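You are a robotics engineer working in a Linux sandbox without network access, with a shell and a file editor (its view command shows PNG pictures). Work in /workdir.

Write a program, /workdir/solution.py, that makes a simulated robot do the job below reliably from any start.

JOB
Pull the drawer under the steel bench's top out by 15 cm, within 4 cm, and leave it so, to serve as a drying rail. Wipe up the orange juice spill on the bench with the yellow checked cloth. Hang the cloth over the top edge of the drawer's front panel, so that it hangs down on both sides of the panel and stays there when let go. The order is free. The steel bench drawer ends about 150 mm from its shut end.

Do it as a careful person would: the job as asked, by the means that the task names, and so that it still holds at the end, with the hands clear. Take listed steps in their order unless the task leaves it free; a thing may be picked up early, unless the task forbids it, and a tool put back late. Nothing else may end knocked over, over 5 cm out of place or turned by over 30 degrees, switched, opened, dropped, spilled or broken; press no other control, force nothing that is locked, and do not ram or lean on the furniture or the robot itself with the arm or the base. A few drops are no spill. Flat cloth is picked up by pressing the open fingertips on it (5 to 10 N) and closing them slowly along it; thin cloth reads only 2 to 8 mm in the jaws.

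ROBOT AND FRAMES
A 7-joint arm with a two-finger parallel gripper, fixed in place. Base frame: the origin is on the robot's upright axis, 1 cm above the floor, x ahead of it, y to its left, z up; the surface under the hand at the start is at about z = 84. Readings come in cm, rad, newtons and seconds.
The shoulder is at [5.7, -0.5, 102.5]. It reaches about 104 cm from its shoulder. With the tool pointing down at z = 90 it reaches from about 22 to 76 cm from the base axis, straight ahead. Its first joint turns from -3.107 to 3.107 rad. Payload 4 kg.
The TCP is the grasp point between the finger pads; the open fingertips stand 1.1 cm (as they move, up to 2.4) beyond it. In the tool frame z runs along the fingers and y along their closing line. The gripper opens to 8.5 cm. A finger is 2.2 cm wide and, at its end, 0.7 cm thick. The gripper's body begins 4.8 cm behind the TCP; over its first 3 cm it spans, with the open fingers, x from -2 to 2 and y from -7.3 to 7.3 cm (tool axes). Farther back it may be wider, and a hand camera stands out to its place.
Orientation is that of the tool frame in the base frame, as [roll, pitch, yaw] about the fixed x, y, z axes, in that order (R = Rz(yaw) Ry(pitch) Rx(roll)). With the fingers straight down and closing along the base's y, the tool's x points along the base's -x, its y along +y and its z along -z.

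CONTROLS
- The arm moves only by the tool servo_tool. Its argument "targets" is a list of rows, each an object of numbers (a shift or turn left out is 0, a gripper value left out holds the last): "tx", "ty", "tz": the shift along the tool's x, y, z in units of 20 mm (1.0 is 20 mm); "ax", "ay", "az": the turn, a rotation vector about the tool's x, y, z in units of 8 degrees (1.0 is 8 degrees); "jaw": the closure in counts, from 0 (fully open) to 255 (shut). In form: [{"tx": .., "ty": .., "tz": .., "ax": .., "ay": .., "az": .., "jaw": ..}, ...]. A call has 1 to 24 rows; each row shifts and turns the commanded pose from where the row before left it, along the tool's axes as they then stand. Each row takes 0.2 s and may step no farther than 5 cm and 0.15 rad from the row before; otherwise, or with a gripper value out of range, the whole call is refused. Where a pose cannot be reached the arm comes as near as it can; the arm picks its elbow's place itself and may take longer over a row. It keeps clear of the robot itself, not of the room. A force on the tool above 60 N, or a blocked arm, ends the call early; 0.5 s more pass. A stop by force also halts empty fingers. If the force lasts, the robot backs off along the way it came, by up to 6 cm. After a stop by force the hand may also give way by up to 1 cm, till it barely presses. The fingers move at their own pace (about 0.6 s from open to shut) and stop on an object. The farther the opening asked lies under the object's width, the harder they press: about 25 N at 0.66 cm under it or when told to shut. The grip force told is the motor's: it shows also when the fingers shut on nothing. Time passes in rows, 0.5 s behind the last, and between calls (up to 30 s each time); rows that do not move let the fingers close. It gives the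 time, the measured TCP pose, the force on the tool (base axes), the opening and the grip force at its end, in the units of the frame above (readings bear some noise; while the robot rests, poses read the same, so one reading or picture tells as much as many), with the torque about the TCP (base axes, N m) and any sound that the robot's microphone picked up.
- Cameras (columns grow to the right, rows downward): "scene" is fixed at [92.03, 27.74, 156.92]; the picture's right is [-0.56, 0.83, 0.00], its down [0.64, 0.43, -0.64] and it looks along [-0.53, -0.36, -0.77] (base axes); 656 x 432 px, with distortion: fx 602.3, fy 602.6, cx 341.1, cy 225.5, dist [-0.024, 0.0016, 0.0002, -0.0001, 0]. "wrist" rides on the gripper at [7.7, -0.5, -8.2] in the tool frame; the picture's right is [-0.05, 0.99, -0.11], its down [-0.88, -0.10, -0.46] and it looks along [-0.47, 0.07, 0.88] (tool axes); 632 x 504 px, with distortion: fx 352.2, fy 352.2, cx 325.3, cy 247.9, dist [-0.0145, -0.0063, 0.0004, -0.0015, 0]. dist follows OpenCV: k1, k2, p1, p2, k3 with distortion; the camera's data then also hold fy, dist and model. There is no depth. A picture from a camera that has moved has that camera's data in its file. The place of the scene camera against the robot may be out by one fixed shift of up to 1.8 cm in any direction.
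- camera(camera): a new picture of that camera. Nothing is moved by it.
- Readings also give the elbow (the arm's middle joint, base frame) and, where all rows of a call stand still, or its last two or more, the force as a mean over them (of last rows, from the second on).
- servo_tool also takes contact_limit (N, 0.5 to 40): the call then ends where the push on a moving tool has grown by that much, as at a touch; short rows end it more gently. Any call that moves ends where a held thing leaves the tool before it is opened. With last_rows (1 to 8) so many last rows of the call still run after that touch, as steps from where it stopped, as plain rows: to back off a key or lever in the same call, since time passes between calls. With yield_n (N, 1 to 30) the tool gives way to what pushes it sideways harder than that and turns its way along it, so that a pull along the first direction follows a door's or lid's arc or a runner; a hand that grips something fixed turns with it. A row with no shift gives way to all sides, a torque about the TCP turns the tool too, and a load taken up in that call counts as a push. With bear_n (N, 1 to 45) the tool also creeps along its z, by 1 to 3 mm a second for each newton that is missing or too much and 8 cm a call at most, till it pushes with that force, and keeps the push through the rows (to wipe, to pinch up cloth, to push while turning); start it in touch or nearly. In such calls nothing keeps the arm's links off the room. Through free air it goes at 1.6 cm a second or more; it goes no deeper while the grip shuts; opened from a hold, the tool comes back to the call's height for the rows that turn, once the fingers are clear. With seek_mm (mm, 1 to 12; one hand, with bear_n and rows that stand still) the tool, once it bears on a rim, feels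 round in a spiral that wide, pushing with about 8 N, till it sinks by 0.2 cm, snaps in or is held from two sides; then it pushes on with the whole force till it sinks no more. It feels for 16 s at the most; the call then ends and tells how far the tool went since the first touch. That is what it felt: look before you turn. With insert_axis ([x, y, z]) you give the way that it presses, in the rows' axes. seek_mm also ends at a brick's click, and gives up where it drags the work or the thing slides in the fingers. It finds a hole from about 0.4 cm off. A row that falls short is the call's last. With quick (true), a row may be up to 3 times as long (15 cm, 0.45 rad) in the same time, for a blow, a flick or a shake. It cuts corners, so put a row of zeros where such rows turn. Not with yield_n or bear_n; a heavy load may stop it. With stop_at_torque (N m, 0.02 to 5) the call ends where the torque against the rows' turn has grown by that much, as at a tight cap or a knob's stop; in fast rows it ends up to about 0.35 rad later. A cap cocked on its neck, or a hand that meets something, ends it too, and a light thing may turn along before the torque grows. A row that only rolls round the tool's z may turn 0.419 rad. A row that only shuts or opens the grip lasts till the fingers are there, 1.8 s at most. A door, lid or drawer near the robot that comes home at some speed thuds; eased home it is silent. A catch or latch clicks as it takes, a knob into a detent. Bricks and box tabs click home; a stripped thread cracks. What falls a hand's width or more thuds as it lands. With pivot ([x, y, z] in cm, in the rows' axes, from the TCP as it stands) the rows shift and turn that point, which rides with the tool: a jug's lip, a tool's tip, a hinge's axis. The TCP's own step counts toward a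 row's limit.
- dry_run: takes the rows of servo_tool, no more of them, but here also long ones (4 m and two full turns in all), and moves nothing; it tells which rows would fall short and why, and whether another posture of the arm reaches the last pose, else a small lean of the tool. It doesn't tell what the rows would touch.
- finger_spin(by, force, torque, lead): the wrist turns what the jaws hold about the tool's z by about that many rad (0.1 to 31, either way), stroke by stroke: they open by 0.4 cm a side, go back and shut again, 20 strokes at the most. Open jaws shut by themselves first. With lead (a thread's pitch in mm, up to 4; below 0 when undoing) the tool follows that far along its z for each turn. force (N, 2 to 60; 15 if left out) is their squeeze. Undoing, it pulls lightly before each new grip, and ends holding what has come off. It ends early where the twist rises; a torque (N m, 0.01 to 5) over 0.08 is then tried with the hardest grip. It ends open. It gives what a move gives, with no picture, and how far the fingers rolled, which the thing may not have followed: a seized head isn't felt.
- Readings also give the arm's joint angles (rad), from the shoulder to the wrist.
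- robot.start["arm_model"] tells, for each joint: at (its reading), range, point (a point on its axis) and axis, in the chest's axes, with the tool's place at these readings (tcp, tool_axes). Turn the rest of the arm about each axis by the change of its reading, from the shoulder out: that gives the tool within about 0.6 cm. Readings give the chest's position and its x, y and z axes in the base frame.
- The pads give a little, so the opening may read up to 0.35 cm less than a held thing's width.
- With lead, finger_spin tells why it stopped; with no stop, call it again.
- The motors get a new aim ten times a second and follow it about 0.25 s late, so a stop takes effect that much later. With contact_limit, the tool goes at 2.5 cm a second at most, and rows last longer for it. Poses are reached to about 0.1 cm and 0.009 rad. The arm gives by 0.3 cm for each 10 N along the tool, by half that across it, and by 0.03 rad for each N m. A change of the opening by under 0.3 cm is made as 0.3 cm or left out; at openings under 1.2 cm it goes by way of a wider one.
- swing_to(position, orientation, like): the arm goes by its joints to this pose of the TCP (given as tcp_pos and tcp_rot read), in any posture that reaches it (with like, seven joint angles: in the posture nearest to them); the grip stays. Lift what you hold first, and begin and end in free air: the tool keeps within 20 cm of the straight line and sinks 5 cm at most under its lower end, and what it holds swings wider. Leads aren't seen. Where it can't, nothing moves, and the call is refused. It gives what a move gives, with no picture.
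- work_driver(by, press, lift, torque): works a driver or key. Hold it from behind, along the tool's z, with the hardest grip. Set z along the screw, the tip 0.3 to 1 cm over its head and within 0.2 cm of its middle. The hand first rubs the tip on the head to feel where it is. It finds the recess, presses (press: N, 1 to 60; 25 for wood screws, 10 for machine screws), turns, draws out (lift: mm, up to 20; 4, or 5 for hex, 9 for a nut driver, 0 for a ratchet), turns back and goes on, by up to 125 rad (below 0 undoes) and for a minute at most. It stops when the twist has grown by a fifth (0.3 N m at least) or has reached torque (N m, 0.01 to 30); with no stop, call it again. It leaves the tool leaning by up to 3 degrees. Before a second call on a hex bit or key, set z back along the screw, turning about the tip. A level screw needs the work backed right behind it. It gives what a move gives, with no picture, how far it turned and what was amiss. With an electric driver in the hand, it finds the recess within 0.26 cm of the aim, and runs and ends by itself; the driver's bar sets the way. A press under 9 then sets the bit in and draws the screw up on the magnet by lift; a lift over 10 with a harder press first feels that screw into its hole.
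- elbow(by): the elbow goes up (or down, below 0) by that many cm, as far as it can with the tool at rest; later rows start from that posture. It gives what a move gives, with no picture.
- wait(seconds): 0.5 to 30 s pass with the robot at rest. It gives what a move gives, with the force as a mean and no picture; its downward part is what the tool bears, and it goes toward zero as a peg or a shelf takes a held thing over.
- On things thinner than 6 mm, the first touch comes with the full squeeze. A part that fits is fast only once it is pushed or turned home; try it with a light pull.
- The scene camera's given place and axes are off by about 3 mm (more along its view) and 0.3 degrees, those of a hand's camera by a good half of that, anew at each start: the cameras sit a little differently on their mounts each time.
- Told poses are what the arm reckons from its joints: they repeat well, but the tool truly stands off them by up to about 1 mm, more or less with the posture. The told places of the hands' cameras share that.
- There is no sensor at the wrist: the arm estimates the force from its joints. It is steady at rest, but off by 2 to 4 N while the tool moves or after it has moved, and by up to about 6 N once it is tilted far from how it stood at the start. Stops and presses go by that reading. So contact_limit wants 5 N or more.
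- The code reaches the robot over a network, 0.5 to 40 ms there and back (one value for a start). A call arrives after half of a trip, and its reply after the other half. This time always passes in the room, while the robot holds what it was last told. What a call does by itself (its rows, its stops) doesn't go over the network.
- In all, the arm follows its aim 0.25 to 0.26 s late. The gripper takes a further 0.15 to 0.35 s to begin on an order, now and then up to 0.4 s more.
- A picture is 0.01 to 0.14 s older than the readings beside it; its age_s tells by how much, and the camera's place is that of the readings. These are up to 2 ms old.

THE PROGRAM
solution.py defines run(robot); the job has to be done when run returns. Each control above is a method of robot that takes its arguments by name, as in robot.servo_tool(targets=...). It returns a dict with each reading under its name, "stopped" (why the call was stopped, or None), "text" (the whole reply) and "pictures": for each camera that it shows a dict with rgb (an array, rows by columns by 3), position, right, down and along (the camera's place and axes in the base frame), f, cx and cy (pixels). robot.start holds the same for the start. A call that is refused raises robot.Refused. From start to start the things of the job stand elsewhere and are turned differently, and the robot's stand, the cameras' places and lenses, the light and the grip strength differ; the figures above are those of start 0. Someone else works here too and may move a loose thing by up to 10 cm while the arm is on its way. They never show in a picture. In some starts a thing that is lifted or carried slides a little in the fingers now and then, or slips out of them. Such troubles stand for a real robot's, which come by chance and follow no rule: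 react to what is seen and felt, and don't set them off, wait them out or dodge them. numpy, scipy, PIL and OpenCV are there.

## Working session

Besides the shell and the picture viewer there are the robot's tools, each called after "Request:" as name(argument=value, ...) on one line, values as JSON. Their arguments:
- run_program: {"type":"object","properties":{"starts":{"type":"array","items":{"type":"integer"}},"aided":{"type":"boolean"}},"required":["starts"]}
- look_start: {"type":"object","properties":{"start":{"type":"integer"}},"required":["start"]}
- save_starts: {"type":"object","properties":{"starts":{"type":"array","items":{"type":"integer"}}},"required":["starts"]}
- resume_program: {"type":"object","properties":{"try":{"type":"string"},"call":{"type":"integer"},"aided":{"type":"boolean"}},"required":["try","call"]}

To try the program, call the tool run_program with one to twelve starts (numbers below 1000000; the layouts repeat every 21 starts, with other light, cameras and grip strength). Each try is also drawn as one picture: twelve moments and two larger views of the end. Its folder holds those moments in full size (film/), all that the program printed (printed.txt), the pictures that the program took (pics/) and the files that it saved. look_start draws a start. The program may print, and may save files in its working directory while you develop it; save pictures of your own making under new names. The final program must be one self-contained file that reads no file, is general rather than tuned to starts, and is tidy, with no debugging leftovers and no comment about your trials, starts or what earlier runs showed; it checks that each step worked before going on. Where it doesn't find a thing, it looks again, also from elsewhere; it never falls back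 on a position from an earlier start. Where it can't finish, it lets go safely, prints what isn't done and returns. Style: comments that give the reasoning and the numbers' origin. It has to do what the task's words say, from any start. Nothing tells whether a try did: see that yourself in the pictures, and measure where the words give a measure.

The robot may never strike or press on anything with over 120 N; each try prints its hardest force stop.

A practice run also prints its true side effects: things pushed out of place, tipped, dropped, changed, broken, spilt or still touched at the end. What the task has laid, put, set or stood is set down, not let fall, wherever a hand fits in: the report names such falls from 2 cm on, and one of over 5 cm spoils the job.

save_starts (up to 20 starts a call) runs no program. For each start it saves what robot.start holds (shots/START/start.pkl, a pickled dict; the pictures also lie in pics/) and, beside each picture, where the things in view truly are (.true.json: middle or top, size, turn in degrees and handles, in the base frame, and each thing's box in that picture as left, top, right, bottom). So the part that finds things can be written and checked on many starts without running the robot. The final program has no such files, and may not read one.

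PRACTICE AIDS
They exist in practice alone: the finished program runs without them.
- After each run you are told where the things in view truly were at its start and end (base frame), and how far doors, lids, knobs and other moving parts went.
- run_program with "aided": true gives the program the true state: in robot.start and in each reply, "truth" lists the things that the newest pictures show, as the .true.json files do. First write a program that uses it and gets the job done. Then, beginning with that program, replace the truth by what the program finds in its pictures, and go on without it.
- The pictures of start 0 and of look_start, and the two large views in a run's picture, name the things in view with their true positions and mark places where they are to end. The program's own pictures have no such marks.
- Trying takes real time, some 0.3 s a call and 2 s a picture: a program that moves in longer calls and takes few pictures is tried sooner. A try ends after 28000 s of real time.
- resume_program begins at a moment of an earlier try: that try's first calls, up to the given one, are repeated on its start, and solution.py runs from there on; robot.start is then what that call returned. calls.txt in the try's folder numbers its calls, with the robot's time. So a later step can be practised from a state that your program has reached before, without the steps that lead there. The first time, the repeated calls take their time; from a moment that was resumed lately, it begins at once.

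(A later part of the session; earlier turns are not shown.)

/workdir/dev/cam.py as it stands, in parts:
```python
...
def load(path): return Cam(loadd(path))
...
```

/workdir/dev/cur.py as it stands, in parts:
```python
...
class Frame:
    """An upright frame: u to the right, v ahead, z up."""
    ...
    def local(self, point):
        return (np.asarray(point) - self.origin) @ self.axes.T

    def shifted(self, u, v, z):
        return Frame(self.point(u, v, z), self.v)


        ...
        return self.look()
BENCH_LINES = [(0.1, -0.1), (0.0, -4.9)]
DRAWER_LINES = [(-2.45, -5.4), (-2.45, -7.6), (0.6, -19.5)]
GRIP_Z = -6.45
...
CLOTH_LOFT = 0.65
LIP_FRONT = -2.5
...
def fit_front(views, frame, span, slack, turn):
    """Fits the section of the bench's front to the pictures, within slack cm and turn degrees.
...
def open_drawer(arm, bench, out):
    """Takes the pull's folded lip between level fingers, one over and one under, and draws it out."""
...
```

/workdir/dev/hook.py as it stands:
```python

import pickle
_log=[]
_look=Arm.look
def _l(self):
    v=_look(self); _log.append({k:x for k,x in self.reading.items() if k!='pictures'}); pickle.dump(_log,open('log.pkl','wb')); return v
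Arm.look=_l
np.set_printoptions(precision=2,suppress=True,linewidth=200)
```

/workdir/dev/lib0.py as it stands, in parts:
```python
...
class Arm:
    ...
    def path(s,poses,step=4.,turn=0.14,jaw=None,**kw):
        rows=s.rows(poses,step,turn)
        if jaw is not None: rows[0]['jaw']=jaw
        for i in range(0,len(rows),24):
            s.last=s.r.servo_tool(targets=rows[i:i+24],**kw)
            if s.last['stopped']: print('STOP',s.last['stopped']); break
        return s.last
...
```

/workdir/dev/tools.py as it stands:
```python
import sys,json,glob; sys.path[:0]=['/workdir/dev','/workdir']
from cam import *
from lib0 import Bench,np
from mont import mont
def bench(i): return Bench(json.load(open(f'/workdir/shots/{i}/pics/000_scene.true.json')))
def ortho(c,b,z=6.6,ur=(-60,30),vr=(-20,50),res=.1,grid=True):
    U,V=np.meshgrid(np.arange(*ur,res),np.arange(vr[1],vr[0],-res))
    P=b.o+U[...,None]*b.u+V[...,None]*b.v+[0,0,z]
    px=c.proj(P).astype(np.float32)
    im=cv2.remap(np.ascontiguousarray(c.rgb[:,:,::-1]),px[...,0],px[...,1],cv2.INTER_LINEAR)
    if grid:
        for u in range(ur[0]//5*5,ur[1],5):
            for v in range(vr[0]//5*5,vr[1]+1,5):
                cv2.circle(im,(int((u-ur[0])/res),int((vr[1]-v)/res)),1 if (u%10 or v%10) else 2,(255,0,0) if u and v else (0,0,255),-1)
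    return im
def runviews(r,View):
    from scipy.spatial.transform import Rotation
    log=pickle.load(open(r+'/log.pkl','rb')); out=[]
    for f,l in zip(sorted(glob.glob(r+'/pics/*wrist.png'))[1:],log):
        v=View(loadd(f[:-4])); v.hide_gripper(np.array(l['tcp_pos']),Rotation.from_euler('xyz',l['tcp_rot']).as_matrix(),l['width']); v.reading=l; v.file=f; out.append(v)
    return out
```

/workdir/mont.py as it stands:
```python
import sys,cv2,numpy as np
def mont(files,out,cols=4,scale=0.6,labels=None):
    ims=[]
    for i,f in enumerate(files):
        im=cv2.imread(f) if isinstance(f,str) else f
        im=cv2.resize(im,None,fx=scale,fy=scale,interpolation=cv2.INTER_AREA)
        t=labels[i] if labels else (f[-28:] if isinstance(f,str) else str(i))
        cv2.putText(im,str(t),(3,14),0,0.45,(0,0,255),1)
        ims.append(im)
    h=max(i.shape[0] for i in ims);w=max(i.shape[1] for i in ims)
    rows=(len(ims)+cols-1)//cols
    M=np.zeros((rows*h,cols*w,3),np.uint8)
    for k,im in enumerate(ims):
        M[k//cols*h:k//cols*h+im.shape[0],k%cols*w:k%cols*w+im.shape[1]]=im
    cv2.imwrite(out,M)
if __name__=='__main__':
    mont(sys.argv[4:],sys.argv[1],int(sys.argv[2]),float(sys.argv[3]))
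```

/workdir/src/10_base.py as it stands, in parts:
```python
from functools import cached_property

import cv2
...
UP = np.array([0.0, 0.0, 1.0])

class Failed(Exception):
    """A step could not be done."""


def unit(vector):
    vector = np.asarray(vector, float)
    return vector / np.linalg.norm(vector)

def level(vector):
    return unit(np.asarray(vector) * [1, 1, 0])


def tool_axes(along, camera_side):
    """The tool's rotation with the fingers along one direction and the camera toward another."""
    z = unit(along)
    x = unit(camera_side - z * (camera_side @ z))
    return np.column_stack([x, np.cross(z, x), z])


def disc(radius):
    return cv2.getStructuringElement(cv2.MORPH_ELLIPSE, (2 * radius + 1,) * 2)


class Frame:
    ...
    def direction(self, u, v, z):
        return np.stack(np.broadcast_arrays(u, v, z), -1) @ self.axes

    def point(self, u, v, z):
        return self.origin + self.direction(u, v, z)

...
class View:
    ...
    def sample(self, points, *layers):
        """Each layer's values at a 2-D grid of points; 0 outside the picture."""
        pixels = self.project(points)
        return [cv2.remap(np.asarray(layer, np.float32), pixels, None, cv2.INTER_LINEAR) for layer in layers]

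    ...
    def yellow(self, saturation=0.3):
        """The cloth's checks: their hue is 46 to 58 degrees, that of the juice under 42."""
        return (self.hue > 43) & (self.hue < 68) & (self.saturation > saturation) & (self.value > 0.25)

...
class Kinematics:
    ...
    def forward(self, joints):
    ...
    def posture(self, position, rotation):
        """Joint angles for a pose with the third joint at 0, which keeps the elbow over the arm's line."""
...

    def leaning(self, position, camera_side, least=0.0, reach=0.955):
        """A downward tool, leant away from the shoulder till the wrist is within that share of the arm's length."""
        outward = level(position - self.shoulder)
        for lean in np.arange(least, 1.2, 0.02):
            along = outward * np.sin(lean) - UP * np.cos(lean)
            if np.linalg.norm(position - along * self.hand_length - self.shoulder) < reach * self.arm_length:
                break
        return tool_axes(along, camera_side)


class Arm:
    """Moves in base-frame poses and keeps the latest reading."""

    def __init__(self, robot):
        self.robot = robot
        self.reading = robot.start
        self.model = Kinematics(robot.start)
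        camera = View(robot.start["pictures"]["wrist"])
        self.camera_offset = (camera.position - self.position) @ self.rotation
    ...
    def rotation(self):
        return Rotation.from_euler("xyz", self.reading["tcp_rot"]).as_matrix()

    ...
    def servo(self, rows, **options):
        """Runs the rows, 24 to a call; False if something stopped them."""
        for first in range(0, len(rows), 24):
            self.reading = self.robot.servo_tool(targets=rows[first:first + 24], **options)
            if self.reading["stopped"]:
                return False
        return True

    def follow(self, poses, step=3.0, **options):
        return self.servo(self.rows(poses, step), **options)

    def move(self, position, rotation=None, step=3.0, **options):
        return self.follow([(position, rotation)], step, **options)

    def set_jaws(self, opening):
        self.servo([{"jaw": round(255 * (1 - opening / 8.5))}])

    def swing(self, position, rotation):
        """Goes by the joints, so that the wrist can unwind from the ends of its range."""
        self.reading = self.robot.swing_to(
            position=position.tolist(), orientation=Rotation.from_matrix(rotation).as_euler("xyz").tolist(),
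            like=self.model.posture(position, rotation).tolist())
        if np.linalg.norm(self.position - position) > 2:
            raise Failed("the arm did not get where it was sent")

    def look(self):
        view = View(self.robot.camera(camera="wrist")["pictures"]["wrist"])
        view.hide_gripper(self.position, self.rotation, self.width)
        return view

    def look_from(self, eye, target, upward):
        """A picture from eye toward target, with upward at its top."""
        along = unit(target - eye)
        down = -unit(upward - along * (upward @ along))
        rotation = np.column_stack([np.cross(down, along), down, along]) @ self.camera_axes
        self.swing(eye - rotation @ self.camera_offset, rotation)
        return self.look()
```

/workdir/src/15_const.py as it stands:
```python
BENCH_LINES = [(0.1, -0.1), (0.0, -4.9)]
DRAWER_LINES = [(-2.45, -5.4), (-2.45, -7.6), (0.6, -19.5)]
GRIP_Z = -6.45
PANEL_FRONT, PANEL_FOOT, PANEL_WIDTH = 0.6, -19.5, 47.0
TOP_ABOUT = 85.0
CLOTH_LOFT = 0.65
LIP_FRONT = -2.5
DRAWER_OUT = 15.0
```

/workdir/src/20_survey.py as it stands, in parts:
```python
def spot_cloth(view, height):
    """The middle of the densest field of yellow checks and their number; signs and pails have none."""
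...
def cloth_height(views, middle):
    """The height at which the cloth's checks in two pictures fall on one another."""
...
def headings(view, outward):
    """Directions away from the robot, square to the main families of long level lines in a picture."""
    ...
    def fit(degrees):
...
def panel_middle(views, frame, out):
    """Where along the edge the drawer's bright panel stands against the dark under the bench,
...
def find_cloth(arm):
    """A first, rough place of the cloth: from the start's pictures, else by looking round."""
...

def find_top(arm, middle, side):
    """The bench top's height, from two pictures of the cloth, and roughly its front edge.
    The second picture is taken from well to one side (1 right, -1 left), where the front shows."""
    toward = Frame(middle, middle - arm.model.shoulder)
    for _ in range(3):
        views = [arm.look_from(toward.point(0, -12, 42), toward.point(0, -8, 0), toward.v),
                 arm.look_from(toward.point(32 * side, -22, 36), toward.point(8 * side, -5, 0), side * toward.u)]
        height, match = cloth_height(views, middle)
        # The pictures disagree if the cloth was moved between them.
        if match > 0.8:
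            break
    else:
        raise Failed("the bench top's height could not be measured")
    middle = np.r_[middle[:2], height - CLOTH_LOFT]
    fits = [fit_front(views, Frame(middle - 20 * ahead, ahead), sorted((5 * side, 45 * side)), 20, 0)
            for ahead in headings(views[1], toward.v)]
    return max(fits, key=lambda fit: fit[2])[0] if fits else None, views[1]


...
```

View /workdir/m2.png

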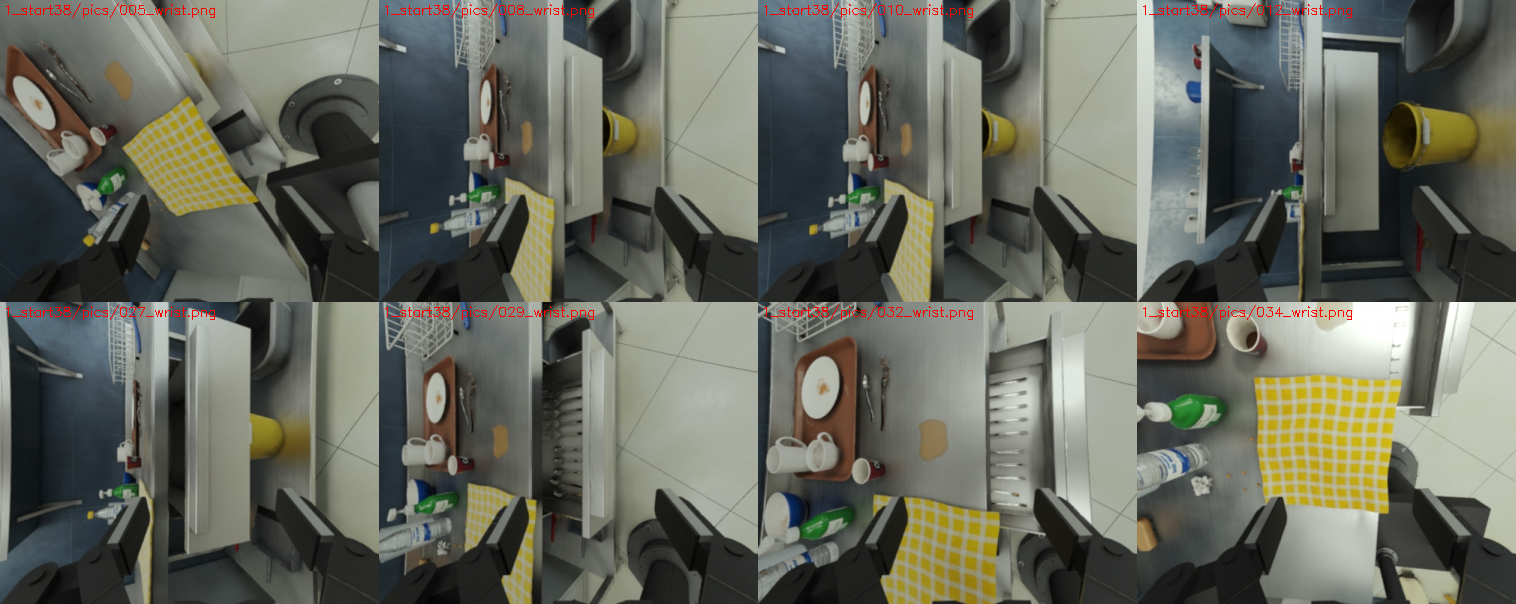

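```bash
cd /workdir && cat > dev/t7.py <<'E'
import sys; sys.path.insert(0,'dev')
from tools import *
import cur; from cur import *
np.set_printoptions(precision=2,suppress=True,linewidth=200)
D={}
for r in sorted(glob.glob('runs/01[01]_*')):
    s=int(r.split('start')[1])
    if s in(22,30): continue
    V=runviews(r,View); D[s]=[V[1],V[3],V[4]]
for bl,dl in (([(0.1,0.05),(0.15,-4.7)],[(-2.55,-5.3),(-2.6,-7.5),(0.6,-19.5)]),([(0.2,0.0),(0.2,-4.7)],[(-2.6,-5.2),(-2.6,-7.5),(0.6,-19.5)])):
    cur.BENCH_LINES=bl; cur.DRAWER_LINES=dl; A=[]
    for s,V in D.items():
        b=bench(s); T=Frame(b.o,b.v).shifted(0,2.5,6.6)
        f,out,st=fit_front(V,T.shifted(0,.53,.27),(-16,16),2,1); A.append(np.r_[T.local(f.origin)[1:],out,st])
    A=np.array(A); print(A.T)
E
python3 dev/t7.py
```

```text
[[-0.17  0.23  0.03 -0.17  0.03  0.03  0.03  0.23  0.03  0.03  0.03  0.03]
 [-0.23 -0.03  0.17  0.17  0.17  0.27 -0.03  0.07  0.07  0.07 -0.03  0.07]
 [-0.    0.2  -0.   -0.   -0.    0.1  -0.   -0.    0.1   0.1   0.1   0.1 ]
 [ 0.52  0.45  0.54  0.49  0.5   0.51  0.52  0.54  0.47  0.49  0.5   0.54]]
[[-0.17  0.03  0.03 -0.07  0.03 -0.07  0.03  0.23 -0.17 -0.07 -0.07  0.03]
 [-0.23  0.07  0.17  0.07  0.17  0.27 -0.03  0.07  0.17  0.07 -0.03  0.07]
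 [-0.   -0.   -0.   -0.   -0.   -0.   -0.   -0.   -0.   -0.   -0.    0.1 ]
 [ 0.52  0.46  0.54  0.49  0.51  0.52  0.53  0.55  0.47  0.49  0.51  0.54]]
```

```bash
cd /workdir && python3 - <<'E'
p='src/15_const.py'; s=open(p).read()
s=s.replace("[(0.1, -0.1), (0.0, -4.9)]","[(0.2, 0.0), (0.2, -4.7)]").replace("[(-2.45, -5.4), (-2.45, -7.6), (0.6, -19.5)]","[(-2.6, -5.2), (-2.6, -7.5), (0.6, -19.5)]")
open(p,'w').write(s)
p='src/10_base.py'; s=open(p).read()
a=s.index('    def swing(self'); b=s.index('    def look(self')
s=s[:a]+'''    def swing(self, position, rotation):
        """Goes by the joints, so that the wrist can unwind from the ends of its range."""
        for share in (0.25, 0.35, 0.5, 1.0):
            try:
                self.reading = self.robot.swing_to(
                    position=position.tolist(), orientation=Rotation.from_matrix(rotation).as_euler("xyz").tolist(),
                    like=self.model.posture(position, rotation).tolist())
                break
            except self.robot.Refused:
                # A part of the way in straight rows gives the planner another pose to begin from.
                spin = Rotation.from_matrix(self.rotation.T @ rotation).as_rotvec()
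                self.move(self.position + share * (position - self.position),
                          self.rotation @ Rotation.from_rotvec(share * spin).as_matrix())
        if np.linalg.norm(self.position - position) > 2:
            raise Failed("the arm did not get where it was sent")

'''+s[b:]
open(p,'w').write(s)
p='src/20_survey.py'; s=open(p).read()
a=s.index('def find_top')
s=s[:a]+'''def guess_fronts(arm, middle, side):
    """Rough frames on the bench's front edge, the likeliest first, with the top's height from two pictures
    of the cloth. The second, which is also given, is from well to one side (1 right, -1 left), where the front shows."""
    toward = Frame(middle, middle - arm.model.shoulder)
    for _ in range(3):
        views = [arm.look_from(toward.point(0, -12, 42), toward.point(0, -8, 0), toward.v),
                 arm.look_from(toward.point(32 * side, -22, 36), toward.point(8 * side, -5, 0), side * toward.u)]
        height, match = cloth_height(views, middle)
        # The pictures disagree if the cloth was moved between them.
        if match > 0.8:
            break
    else:
        raise Failed("the bench top's height could not be measured")
    closer, checks = spot_cloth(views[0], height)
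    middle = np.r_[(closer if checks else middle)[:2], height - CLOTH_LOFT]
    fits = []
    for ahead in headings(views[1], toward.v):
        # The edge runs between the robot (15 cm from its shoulder) and the cloth (9 cm from its middle).
        slack = ((middle - arm.model.shoulder) @ ahead - 15 - 9) / 2
        if slack > 0:
            frame, _, strength = fit_front(views[1:], Frame(middle - (9 + slack) * ahead, ahead),
                                           sorted((5 * side, 45 * side)), slack, 0)
            fits.append((strength, Frame(np.r_[frame.origin[:2], middle[2]], frame.v)))
    return [frame for _, frame in sorted(fits, key=lambda fit: -fit[0])], views[1]


def front_views(arm, frame):
    """The bench's front from a slant above and from level, with the hand 25 cm off it."""
    yield arm.look_from(frame.point(-4, -34, 20), frame.point(-4, 0, GRIP_Z), frame.u)
    yield arm.look_from(frame.point(-4, -42, -2), frame.point(-3, 0, GRIP_Z), frame.u)


def measure_front(arm, frame, overview):
    """The bench's frame and the drawer's travel from a rough frame near the drawer, if that is borne out."""
    slant = next(front_views(arm, frame))
    frame, out, strength = fit_front([overview, slant], frame, (-20, 20), 8, 2)
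    along, clearness = panel_middle([slant], frame, out)
    print("first", round(out, 1), round(strength, 2), round(along, 1), round(clearness, 2))  #DEV
    # Real edges score about 0.5, chance ones half that. The hand goes below the top only when the front is known.
    if strength > 0.3:
        frame = frame.shifted(along, 0, 0)
        views = list(front_views(arm, frame))
        frame, out, strength = fit_front([overview] + views, frame, (-16, 16), 2, 1)
        along, clearness = panel_middle(views, frame, out)
        print("second", round(out, 1), round(strength, 2), round(along, 1), round(clearness, 2))  #DEV
        if min(strength, clearness) > 0.35:
            return frame.shifted(along, 0, 0), out
    raise Failed("no drawer shows here")


def find_bench(arm):
    """The bench's frame (origin on the top's front edge over the drawer's middle), and how far the drawer is out."""
    middle = find_cloth(arm)
    for side in (1, -1):
        guesses, overview = guess_fronts(arm, middle, side)
        # The robot itself stands before the cloth, so the drawer is looked for beside it.
        for aside, frame in product((30, 45, 15), guesses[:2]):
            with suppress(Failed):
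                return measure_front(arm, frame.shifted(side * aside, 0, 0), overview)
    raise Failed("the bench's drawer was not found")
'''
open(p,'w').write(s)
p='src/10_base.py'; s=open(p).read()
s=s.replace("from functools import cached_property\n","from contextlib import suppress\nfrom functools import cached_property\nfrom itertools import product\n")
open(p,'w').write(s)
E
cat src/*.py > dev/cur.py
cat > dev/t8.py <<'E'
import sys; sys.path.insert(0,'dev')
from tools import *
import cur; from cur import *
ims=[]
for r in sorted(glob.glob('runs/01[01]_*')):
    s=int(r.split('start')[1])
    if s in(22,30): continue
    V=runviews(r,View); w=V[2] if '010_' in r else V[-2]
    b=bench(s); T=Frame(b.o,b.v).shifted(0,2.5,6.6)
    g=T.point(np.arange(-25,25,.125)[None],np.arange(40,-3,-.125)[:,None],0)
    im=np.dstack(w.sample(g,*w.rgb.transpose(2,0,1)[::-1])); ims.append((im.clip(0,1)*255).astype(np.uint8))
    g=T.point(np.arange(-2,2,.125)[None],np.arange(11,14,.125)[:,None],0)
    h,sa,va=w.sample(g,w.hue,w.saturation,w.value); print(s,np.percentile(h,[2,50,98]).round(),np.percentile(sa,[2,50,98]).round(2),np.median(va).round(2))
mont(ims,'m1.png',4,1)
E
python3 dev/t8.py
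```

```text
0 [31. 32. 33.] [0.35 0.37 0.39] 0.69
10 [29. 30. 31.] [0.42 0.45 0.46] 0.65
12 [30. 31. 32.] [0.46 0.49 0.51] 0.59
16 [29. 30. 30.] [0.45 0.49 0.51] 0.67
2 [31. 32. 32.] [0.48 0.51 0.54] 0.6
5 [26. 28. 29.] [0.37 0.4  0.42] 0.59
8 [36. 37. 39.] [0.38 0.41 0.44] 0.65
9 [31. 32. 33.] [0.39 0.44 0.46] 0.66
25 [34. 35. 36.] [0.35 0.38 0.4 ] 0.78
33 [28. 28. 29.] [0.46 0.49 0.51] 0.67
38 [33. 34. 34.] [0.37 0.39 0.41] 0.55
40 [29. 30. 31.] [0.42 0.44 0.46] 0.74
```

View /workdir/m1.png

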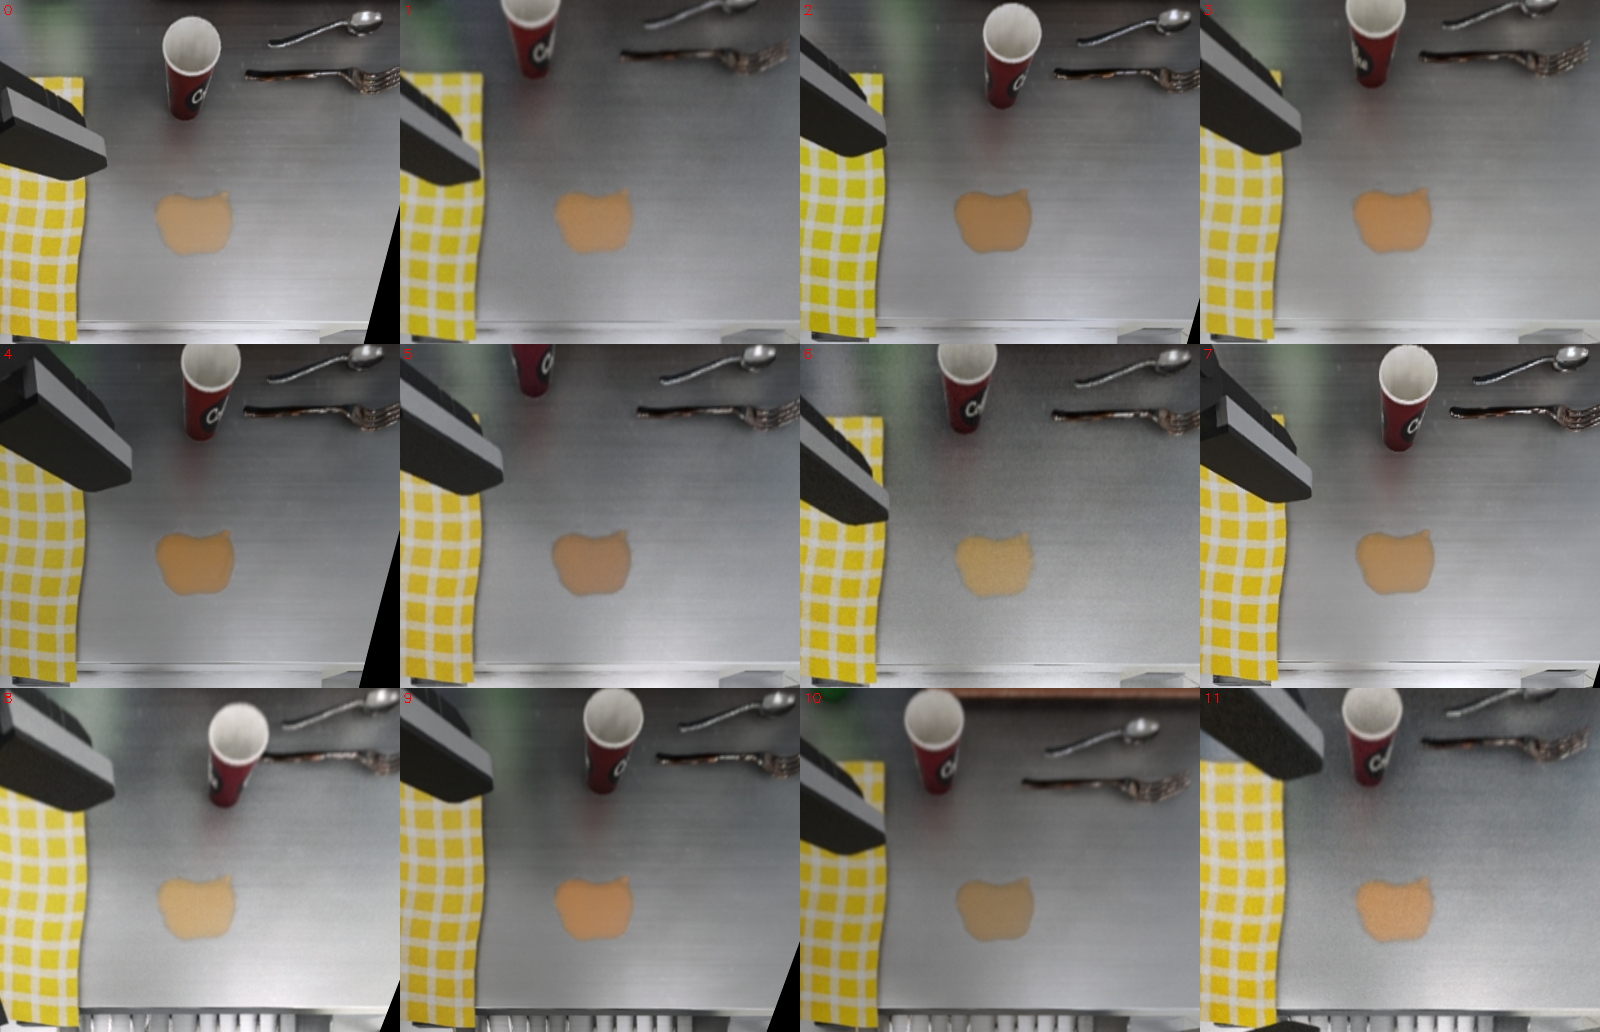

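```bash
cd /workdir && python3 mont.py m1.png 5 0.6 $(ls runs/008_start17/pics/*wrist.png | tail -n 5) $(ls runs/008_start17/pics/*scene.png | tail -n 5) $(ls runs/009_start17/pics/*wrist.png | tail -n 6 | sed 4d) $(ls runs/009_start17/pics/*scene.png | tail -n 6| sed 4d)
```

```text
(no output)
```

View /workdir/m1.png

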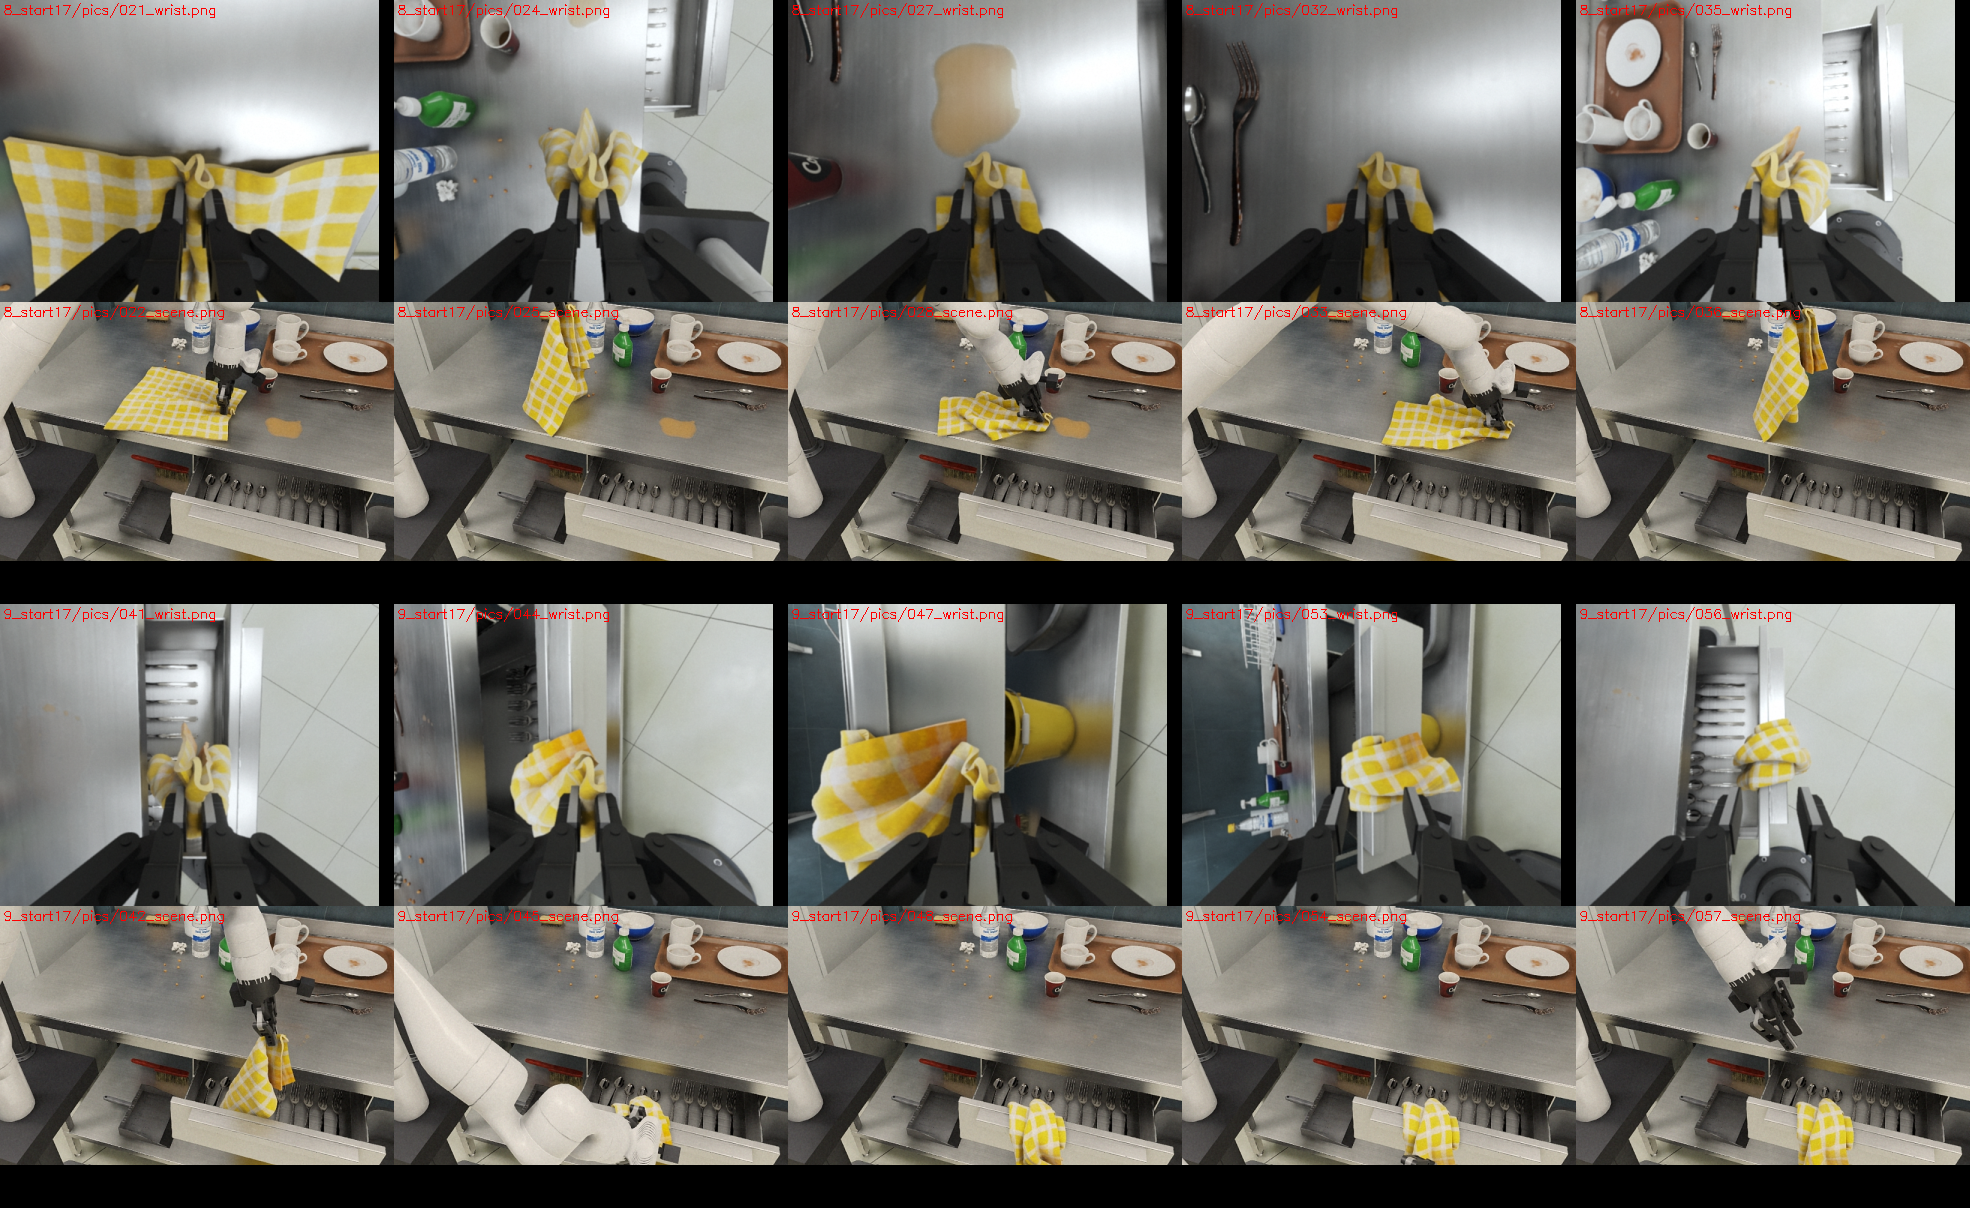

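```bash
cd /workdir && python3 - <<'E'
p='src/10_base.py'; s=open(p).read()
a=s.index('    def leaning('); b=s.index('class Arm')
s=s[:a]+'''    def leaning(self, position, camera_side, least=0.0, toward=None):
        """A downward tool, leant (away from the shoulder, if not told) till the elbow keeps a bend of 0.6 rad."""
        toward = level(position - self.shoulder if toward is None else toward)
        for lean in np.arange(least, 1.6, 0.02):
            along = toward * np.sin(lean) - UP * np.cos(lean)
            if np.linalg.norm(position - along * self.hand_length - self.shoulder) < self.arm_length * np.cos(0.3):
                break
        return tool_axes(along, camera_side)


'''+s[b:]
s=s.replace('''class Failed(Exception):
    """A step could not be done."""
''','''class Failed(Exception):
    """A step could not be done."""


class Slipped(Failed):
    """The cloth is not in the fingers."""
''')
open(p,'w').write(s)
E
cat >> src/15_const.py <<'E'
PANEL_BACK, PANEL_TOP = 2.5, -5.1
FINGERTIP = 2.4
CELL = 0.2
E
cat > src/40_cloth.py <<'E'


class Map:
    """A level grid over the bench and the drawer, onto which pictures are laid."""

    def __init__(self, bench, height):
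        self.uv = np.dstack(np.meshgrid(np.arange(-75, 35, CELL), np.arange(-25, 50, CELL)))
        self.grid = bench.point(self.uv[..., 0], self.uv[..., 1], height)

    def masks(self, view, mask):
        """Where the picture shows the mask, and where it shows the plane at all."""
        shown, seen = view.sample(self.grid, mask, view.free)
        return (shown > 0.5) & (seen > 0.99), seen > 0.99


def morph(mask, operation, radius):
    return cv2.morphologyEx(mask.astype(np.uint8), operation, disc(round(radius / CELL))) > 0


def patches(mask):
    """A mask's connected parts, the largest first."""
    _, labels, stats, _ = cv2.connectedComponentsWithStats(mask.astype(np.uint8))
    return (labels == label for label in 1 + np.argsort(-stats[1:, cv2.CC_STAT_AREA]))


def area(mask):
    return mask.sum() * CELL ** 2


def juice(view, saturation):
    """Juice on steel has a hue of 24 to 41 degrees."""
    return (view.hue > 22) & (view.hue < 43) & (view.saturation > saturation) & (view.value > 0.35)


def find_spill(arm, bench):
    """The (u, v) of the spill's cells: orange that two pictures put in the same place on the top, amid bare steel."""
    top = Map(bench, 0)
    for u in (-4, -20, 8):
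        views = [arm.look_from(bench.point(u + aside, back, 33), bench.point(u, 8, 0), bench.u)
                 for aside, back in ((0, -20), (-10, -8))]
        first, second = (top.masks(view, juice(view, 0.2))[0] for view in views)
        steel = top.masks(views[0], views[0].saturation < 0.15)[0]
        for patch in patches(morph(first | second, cv2.MORPH_OPEN, 0.4)):
            if area(patch) < 10:
                break
            rim = morph(patch, cv2.MORPH_DILATE, 2) & ~morph(patch, cv2.MORPH_DILATE, 0.8)
            # Stains on crockery stand over the top, so the two pictures put them apart.
            if (first & second)[patch].mean() > 0.75 and steel[rim].mean() > 0.5 and top.uv[patch][:, 1].min() > 0:
                return top.uv[patch]
    raise Failed("the spill was not found")


def juice_left(view, bench, spill):
    """The cells round the spill where even a faint film still shows, and the share of the spill that is in sight."""
    top = Map(bench, 0)
    near = ((top.uv > spill.min(0) - (4, 4)) & (top.uv < spill.max(0) + (9, 4))).all(2)
    film, seen = top.masks(view, juice(view, 0.12))
    seen &= ~morph(top.masks(view, view.yellow(0.4))[0], cv2.MORPH_DILATE, 2)
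    inner = ((top.uv > spill.min(0)) & (top.uv < spill.max(0))).all(2)
    return top.uv[morph(film & near & seen, cv2.MORPH_OPEN, 0.2)], seen[inner].mean()


def cloth_outline(view, top):
    """The cloth's cells, with its pale stripes (1 cm) filled in, and the cells in sight."""
    checks, seen = top.masks(view, view.yellow(0.35) | juice(view, 0.62))
    cloth = next(patches(morph(checks, cv2.MORPH_CLOSE, 1.2)), checks)
    return ndimage.binary_fill_holes(cloth), seen


def choose_pinch(cloth, top):
    """A place 2.5 cm inside the middle of the cloth's right edge, and the way out over that edge.
    Held there, the cloth falls into pleats of even length."""
    cells = top.uv[cloth]
    middle, _, degrees = cv2.minAreaRect(cells.astype(np.float32))
    angle = np.radians((degrees + 45) % 90 - 45)
    outward = np.array([np.cos(angle), np.sin(angle)])
    inner = top.uv[morph(cloth, cv2.MORPH_ERODE, 2.4)] - middle
    return middle + inner[(inner @ outward - np.abs(inner @ [-outward[1], outward[0]])).argmax()], outward


def tip_pose(tip, rotation):
    return tip - FINGERTIP * rotation[:, 2], rotation


def carry(arm, poses, step, **options):
    """Moves with the cloth. Jaws shut on nothing read 0, on cloth 0.2 cm or more."""
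    arrived = arm.follow(poses, step, **options)
    print("  carry", round(arm.reading["time_s"], 1), arm.width, arm.reading["stopped"])  #DEV
    if arm.width < 0.15:
        raise Slipped("the cloth slipped out of the fingers")
    if not arrived:
        raise Failed(f"the arm was stopped: {arm.reading['stopped']}")


def aloft(arm, bench, u, v, z):
    """A pose for the fingertips in the air, the tool as upright as the reach allows."""
    tip = bench.point(u, v, z)
    return tip_pose(tip, arm.model.leaning(tip, bench.u, least=0.3))


def pick_cloth(arm, bench, about):
    """Finds the cloth round a place (u, v), pinches it and lifts it clear of the bench."""
    top = Map(bench, CLOTH_LOFT)
    for _ in range(5):
        cloth, _ = cloth_outline(
            arm.look_from(bench.point(about[0] + 3, about[1] - 6, 42), bench.point(*about, 0) - 5 * bench.u, bench.u), top)
        if area(morph(cloth, cv2.MORPH_ERODE, 2.4)) < 10:
            raise Failed("the cloth was not found on the bench")
        about = top.uv[cloth].mean(0)
        place, outward = choose_pinch(cloth, top)
        outward = bench.direction(*outward, 0)
        rotation = arm.model.leaning(bench.point(*place, 2), outward, toward=outward)
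        arm.swing(bench.point(*place, 10), rotation)
        arm.move(bench.point(*place, 4), rotation)
        now, seen = cloth_outline(arm.look(), top)
        near = seen & (np.linalg.norm(top.uv - place, axis=2) < 14)
        print("cloth", about, area(cloth), place, bench.axes @ rotation[:, 2], (now ^ cloth)[near].mean())  #DEV
        if (now ^ cloth)[near].mean() > 0.15:
            continue
        arm.move(bench.point(*place, 1.9), rotation)
        closing = [{"jaw": int(jaw)} for jaw in np.linspace(32, 255, 8)]
        arm.servo([{}] * 6 + closing + [{}], bear_n=7)
        print("pinch", bench.local(arm.position), arm.width, arm.reading["time_s"])  #DEV
        carry(arm, [(bench.point(*(0.7 * place + 0.3 * about), 13), rotation), aloft(arm, bench, *about, 35)], 3.0)
        return
    raise Failed("the cloth did not lie still")


def wipe(arm, bench, wet):
    """Lays the cloth down left of the wet cells, scrubs across them, and draws its dry tail through after."""
    (left, near), (right, far) = wet.min(0), wet.max(0)
    middle = (near + far) / 2 - 1
    rotation = arm.model.leaning(bench.point(right + 6, far, 3), bench.u, least=0.5)

    def on_top(u, v):
        return tip_pose(bench.point(u, v, 2.0), rotation)

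    carry(arm, [aloft(arm, bench, left - 24, middle - 1, 35), on_top(left - 3, middle)], 3.5)
    both(arm)  #DEV
    strokes = [on_top(u, (far, near)[index % 2]) for index, u in enumerate(np.arange(left - 1, right + 3, 2))]
    carry(arm, [on_top(left - 3, middle)] * 3 + strokes + [on_top(right + 6, middle)], 3.0,
          bear_n=7, insert_axis=(-UP @ rotation).tolist())
    both(arm)  #DEV
    carry(arm, [aloft(arm, bench, right + 7, middle, 12), aloft(arm, bench, right + 7, middle - 2, 35)], 3.0)


def hang(arm, bench, out):
    """Lowers the cloth's tail into the drawer, then leads the held end over the panel and down its front."""
    def by_lip(v, z, tilt):
        rotation = tool_axes(bench.direction(0.35, np.sin(tilt), -np.cos(tilt)), bench.u)
        return tip_pose(bench.point(-3, LIP_FRONT - out + v, PANEL_TOP + z), rotation)

    gap = (PANEL_BACK - out) / 2
    carry(arm, [aloft(arm, bench, -3, gap + 1.5, 33), aloft(arm, bench, -3, gap - 0.5, 12.5)], 2.5)
    both(arm)  #DEV
    carry(arm, [by_lip(4, 15.5, 0.1), by_lip(-2, 11.5, 0.3), by_lip(-6, 5.5, 0.6), by_lip(-7, -0.5, 0.9),
                by_lip(-6, -5.5, 1.1), by_lip(-4, -8.5, 1.2)], 2.0)
    both(arm)  #DEV
    arm.set_jaws(3.8)
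    arm.follow([by_lip(-10, -8.5, 1.2), by_lip(-16, 0, 1.2)])
    arm.set_jaws(8.5)
E
cat > dev/e11.py <<'E'

def both(arm):
    arm.look(); arm.robot.camera(camera='scene')
    for t in arm.reading.get('truth',[]):
        if 'cloth' in t['name']: _log[-1]['cloth']=t
def run(robot):
    arm=Arm(robot)
    dr=robot.start['truth'][0]; h=np.array(dr['handles'][0]); T=Frame(h,np.array(dr['centre'])-h).shifted(0,2.5,6.6)
    E=lambda f:'[%.2f° u%.2f v%.2f z%.2f]'%(np.degrees(np.arctan2(f.v@T.u,f.v@T.v)),*T.local(f.origin))
    b,out=find_bench(arm); print(E(b),round(out,1))
    out=open_drawer(arm,b,out); print('out',round(out,1))
    spill=find_spill(arm,b); print('spill',spill.min(0),spill.max(0))
    pick_cloth(arm,b,np.array([-30.,14]))
    wet=spill
    for k in range(2):
        wipe(arm,b,wet)
        carry(arm,[aloft(arm,b,-11,-3.5,35)],3)
        wet,seen=juice_left(arm.look(),b,spill); print('left',len(wet)*CELL**2,round(seen,2))
        if len(wet)*CELL**2<.5: break
    hang(arm,b,out)
    arm.look_from(b.point(-4, -46, 4), b.point(-6, -15, -9), b.u)
    arm.look_from(b.point(-4, -32, 28), b.point(-6, -8, GRIP_Z), b.u)
    arm.look_from(b.point(-12, 8, 30), b.point(-8, -10, GRIP_Z), b.u)
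E
cat src/*.py > dev/cur.py; cat src/*.py dev/hook.py dev/e11.py > solution.py
cat > dev/t9.py <<'E'
import sys,time; sys.path.insert(0,'dev')
from tools import *
import cur; from cur import *
np.set_printoptions(precision=2,suppress=True,linewidth=200)
class R: pass
ims=[]
for s in (25,33,38,40):
    V=runviews(f'runs/011_start{s}',View)
    b=bench(s); T=Frame(b.o,b.v).shifted(0,2.5,6.6)
    t=time.time(); top=Map(T,.65); c,seen=cloth_outline(V[-1],top); print(area(c),choose_pinch(c,top),time.time()-t)
    ims.append(np.dstack([c*255,seen*100,c*0]).astype(np.uint8)[::-1].copy())
    r=R(); it=iter(V[-3:-1]*3); r.look_from=lambda *a:next(it); t=time.time(); sp=find_spill(r,T); print(sp.min(0),sp.max(0),time.time()-t)
mont(ims,'m1.png',2,1)
for i in (4,5,8,12,17):
    r=R(); r.start=pickle.load(open(f'shots/{i}/start.pkl','rb')); arm=Arm(r); b=bench(i); b=Frame(b.o,b.v).shifted(0,2.5,6.6)
    got=[]; arm.swing=lambda p,R_: got.append((p,R_)); arm.look=lambda:None
    arm.look_from(b.point(-12, 8, 30), b.point(-8, -10, GRIP_Z), b.u)
    arm.look_from(b.point(-27, 8, 42), b.point(-35, 14, 0), b.u)
    got+=[aloft(arm,b,11,9,35),aloft(arm,b,-11,-3.5,35),aloft(arm,b,-3,-7,12.5),tip_pose(b.point(-3,-13.5,10.4),tool_axes(b.direction(.35,.1,-1),b.u))]
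    for p,R_ in got:
        q=arm.model.posture(p,R_); print(i,q,np.linalg.norm(arm.model.forward(q)[0]-p).round(1),b.axes@R_[:,2])
E
python3 dev/t9.py
```

```text
951.0400000000002 (array([-17. ,  14.4]), array([ 1.  , -0.04])) 0.03183150291442871
[-5.2  8.8] [ 4.4 16.8] 0.047583580017089844
973.8000000000002 (array([-17.,  14.]), array([ 1.  , -0.06])) 0.02373647689819336
[-5.8  8.4] [ 4.  16.6] 0.03374743461608887
986.4400000000002 (array([-17.,  13.]), array([ 1.  , -0.07])) 0.023550748825073242
[-5.4  8.2] [ 4.2 16.4] 0.031373023986816406
955.0400000000002 (array([-17. ,  14.2]), array([ 1.  , -0.04])) 0.023006200790405273
[-5.8  8.4] [ 4.  16.4] 0.0327451229095459
4 [ 0.18  0.7   0.    1.03  0.68  1.44 -0.86] 0.0 [ 0.5  -0.38 -0.78]
4 [ 0.23  0.33  0.    1.09  0.12  1.46 -0.95] 0.0 [ 0.24  0.14 -0.96]
4 [-0.25  0.71  0.    0.72 -0.    0.71 -0.78] 0.0 [ 0.74  0.4  -0.54]
4 [-0.26  0.58  0.    0.51 -0.    1.74 -0.51] 0.0 [ 0.28  0.15 -0.95]
4 [-0.36  0.67  0.    1.07 -0.    1.1  -0.4 ] 0.0 [ 0.27  0.11 -0.96]
4 [-0.45  0.6   0.    1.29  0.01  0.9  -0.31] 0.0 [ 0.33  0.09 -0.94]
5 [ 0.91  0.71  0.    1.08  0.71  1.37 -1.01] 0.0 [ 0.56 -0.31 -0.77]
5 [ 1.    0.34  0.    1.15  0.2   1.34 -1.14] 0.0 [ 0.31  0.2  -0.93]
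5 [ 0.44  0.71  0.    0.71 -0.    0.78 -0.82] 0.0 [ 0.68  0.43 -0.59]
5 [ 0.46  0.54  0.    0.61 -0.    1.69 -0.6 ] 0.0 [ 0.25  0.16 -0.96]
5 [ 0.35  0.64  0.    1.18 -0.    1.03 -0.49] 0.0 [ 0.26  0.13 -0.96]
5 [ 0.28  0.56  0.    1.4   0.06  0.84 -0.45] 0.0 [ 0.33  0.09 -0.94]
8 [ 0.21  0.81  0.    0.82  0.7   1.64 -0.92] 0.0 [ 0.46 -0.46 -0.76]
8 [ 0.26  0.44  0.    0.88  0.13  1.66 -1.06] 0.0 [ 0.2   0.07 -0.98]
8 [-0.24  0.71  0.    0.74 -0.    0.67 -0.82] 0.0 [ 0.74  0.42 -0.52]
8 [-0.24  0.57  0.    0.54 -0.    1.7  -0.54] 0.0 [ 0.29  0.16 -0.94]
8 [-0.35  0.68  0.    1.05 -0.    1.11 -0.42] 0.0 [ 0.27  0.12 -0.96]
8 [-0.43  0.6   0.    1.28  0.02  0.91 -0.35] 0.0 [ 0.33  0.09 -0.94]
12 [ 0.5   0.35  0.    1.67  0.63  1.35 -1.25] 0.0 [ 0.48 -0.34 -0.81]
12 [ 0.68 -0.02  0.    1.55  0.18  1.39 -1.38] 0.0 [ 0.21  0.19 -0.96]
12 [-0.15  0.59  0.    0.58 -0.    1.55 -0.59] 0.0 [ 0.35  0.21 -0.91]
12 [-0.13  0.    0.    1.36 -0.    1.48 -0.59] 0.0 [ 0.25  0.16 -0.96]
12 [-0.29  0.21  0.    1.86 -0.    0.77 -0.43] 0.0 [ 0.27  0.12 -0.96]
12 [-0.43  0.16  0.    2.02 -0.    0.61 -0.29] 0.0 [ 0.33  0.09 -0.94]
17 [ 0.89  0.48  0.    1.45  0.74  1.28 -0.99] 0.0 [ 0.51 -0.4  -0.77]
17 [ 0.94  0.09  0.    1.41  0.12  1.39 -0.93] 0.0 [ 0.24  0.12 -0.96]
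17 [ 0.43  0.65  0.    0.68 -0.    1.04 -0.55] 0.0 [ 0.64  0.28 -0.71]
17 [ 0.38  0.35  0.    0.9  -0.    1.59 -0.38] 0.0 [ 0.28  0.11 -0.96]
17 [ 0.28  0.52  0.    1.36 -0.    0.96 -0.27] 0.0 [ 0.29  0.08 -0.96]
17 [ 0.14  0.48  0.    1.52 -0.07  0.8  -0.1 ] 0.0 [ 0.33  0.09 -0.94]
```

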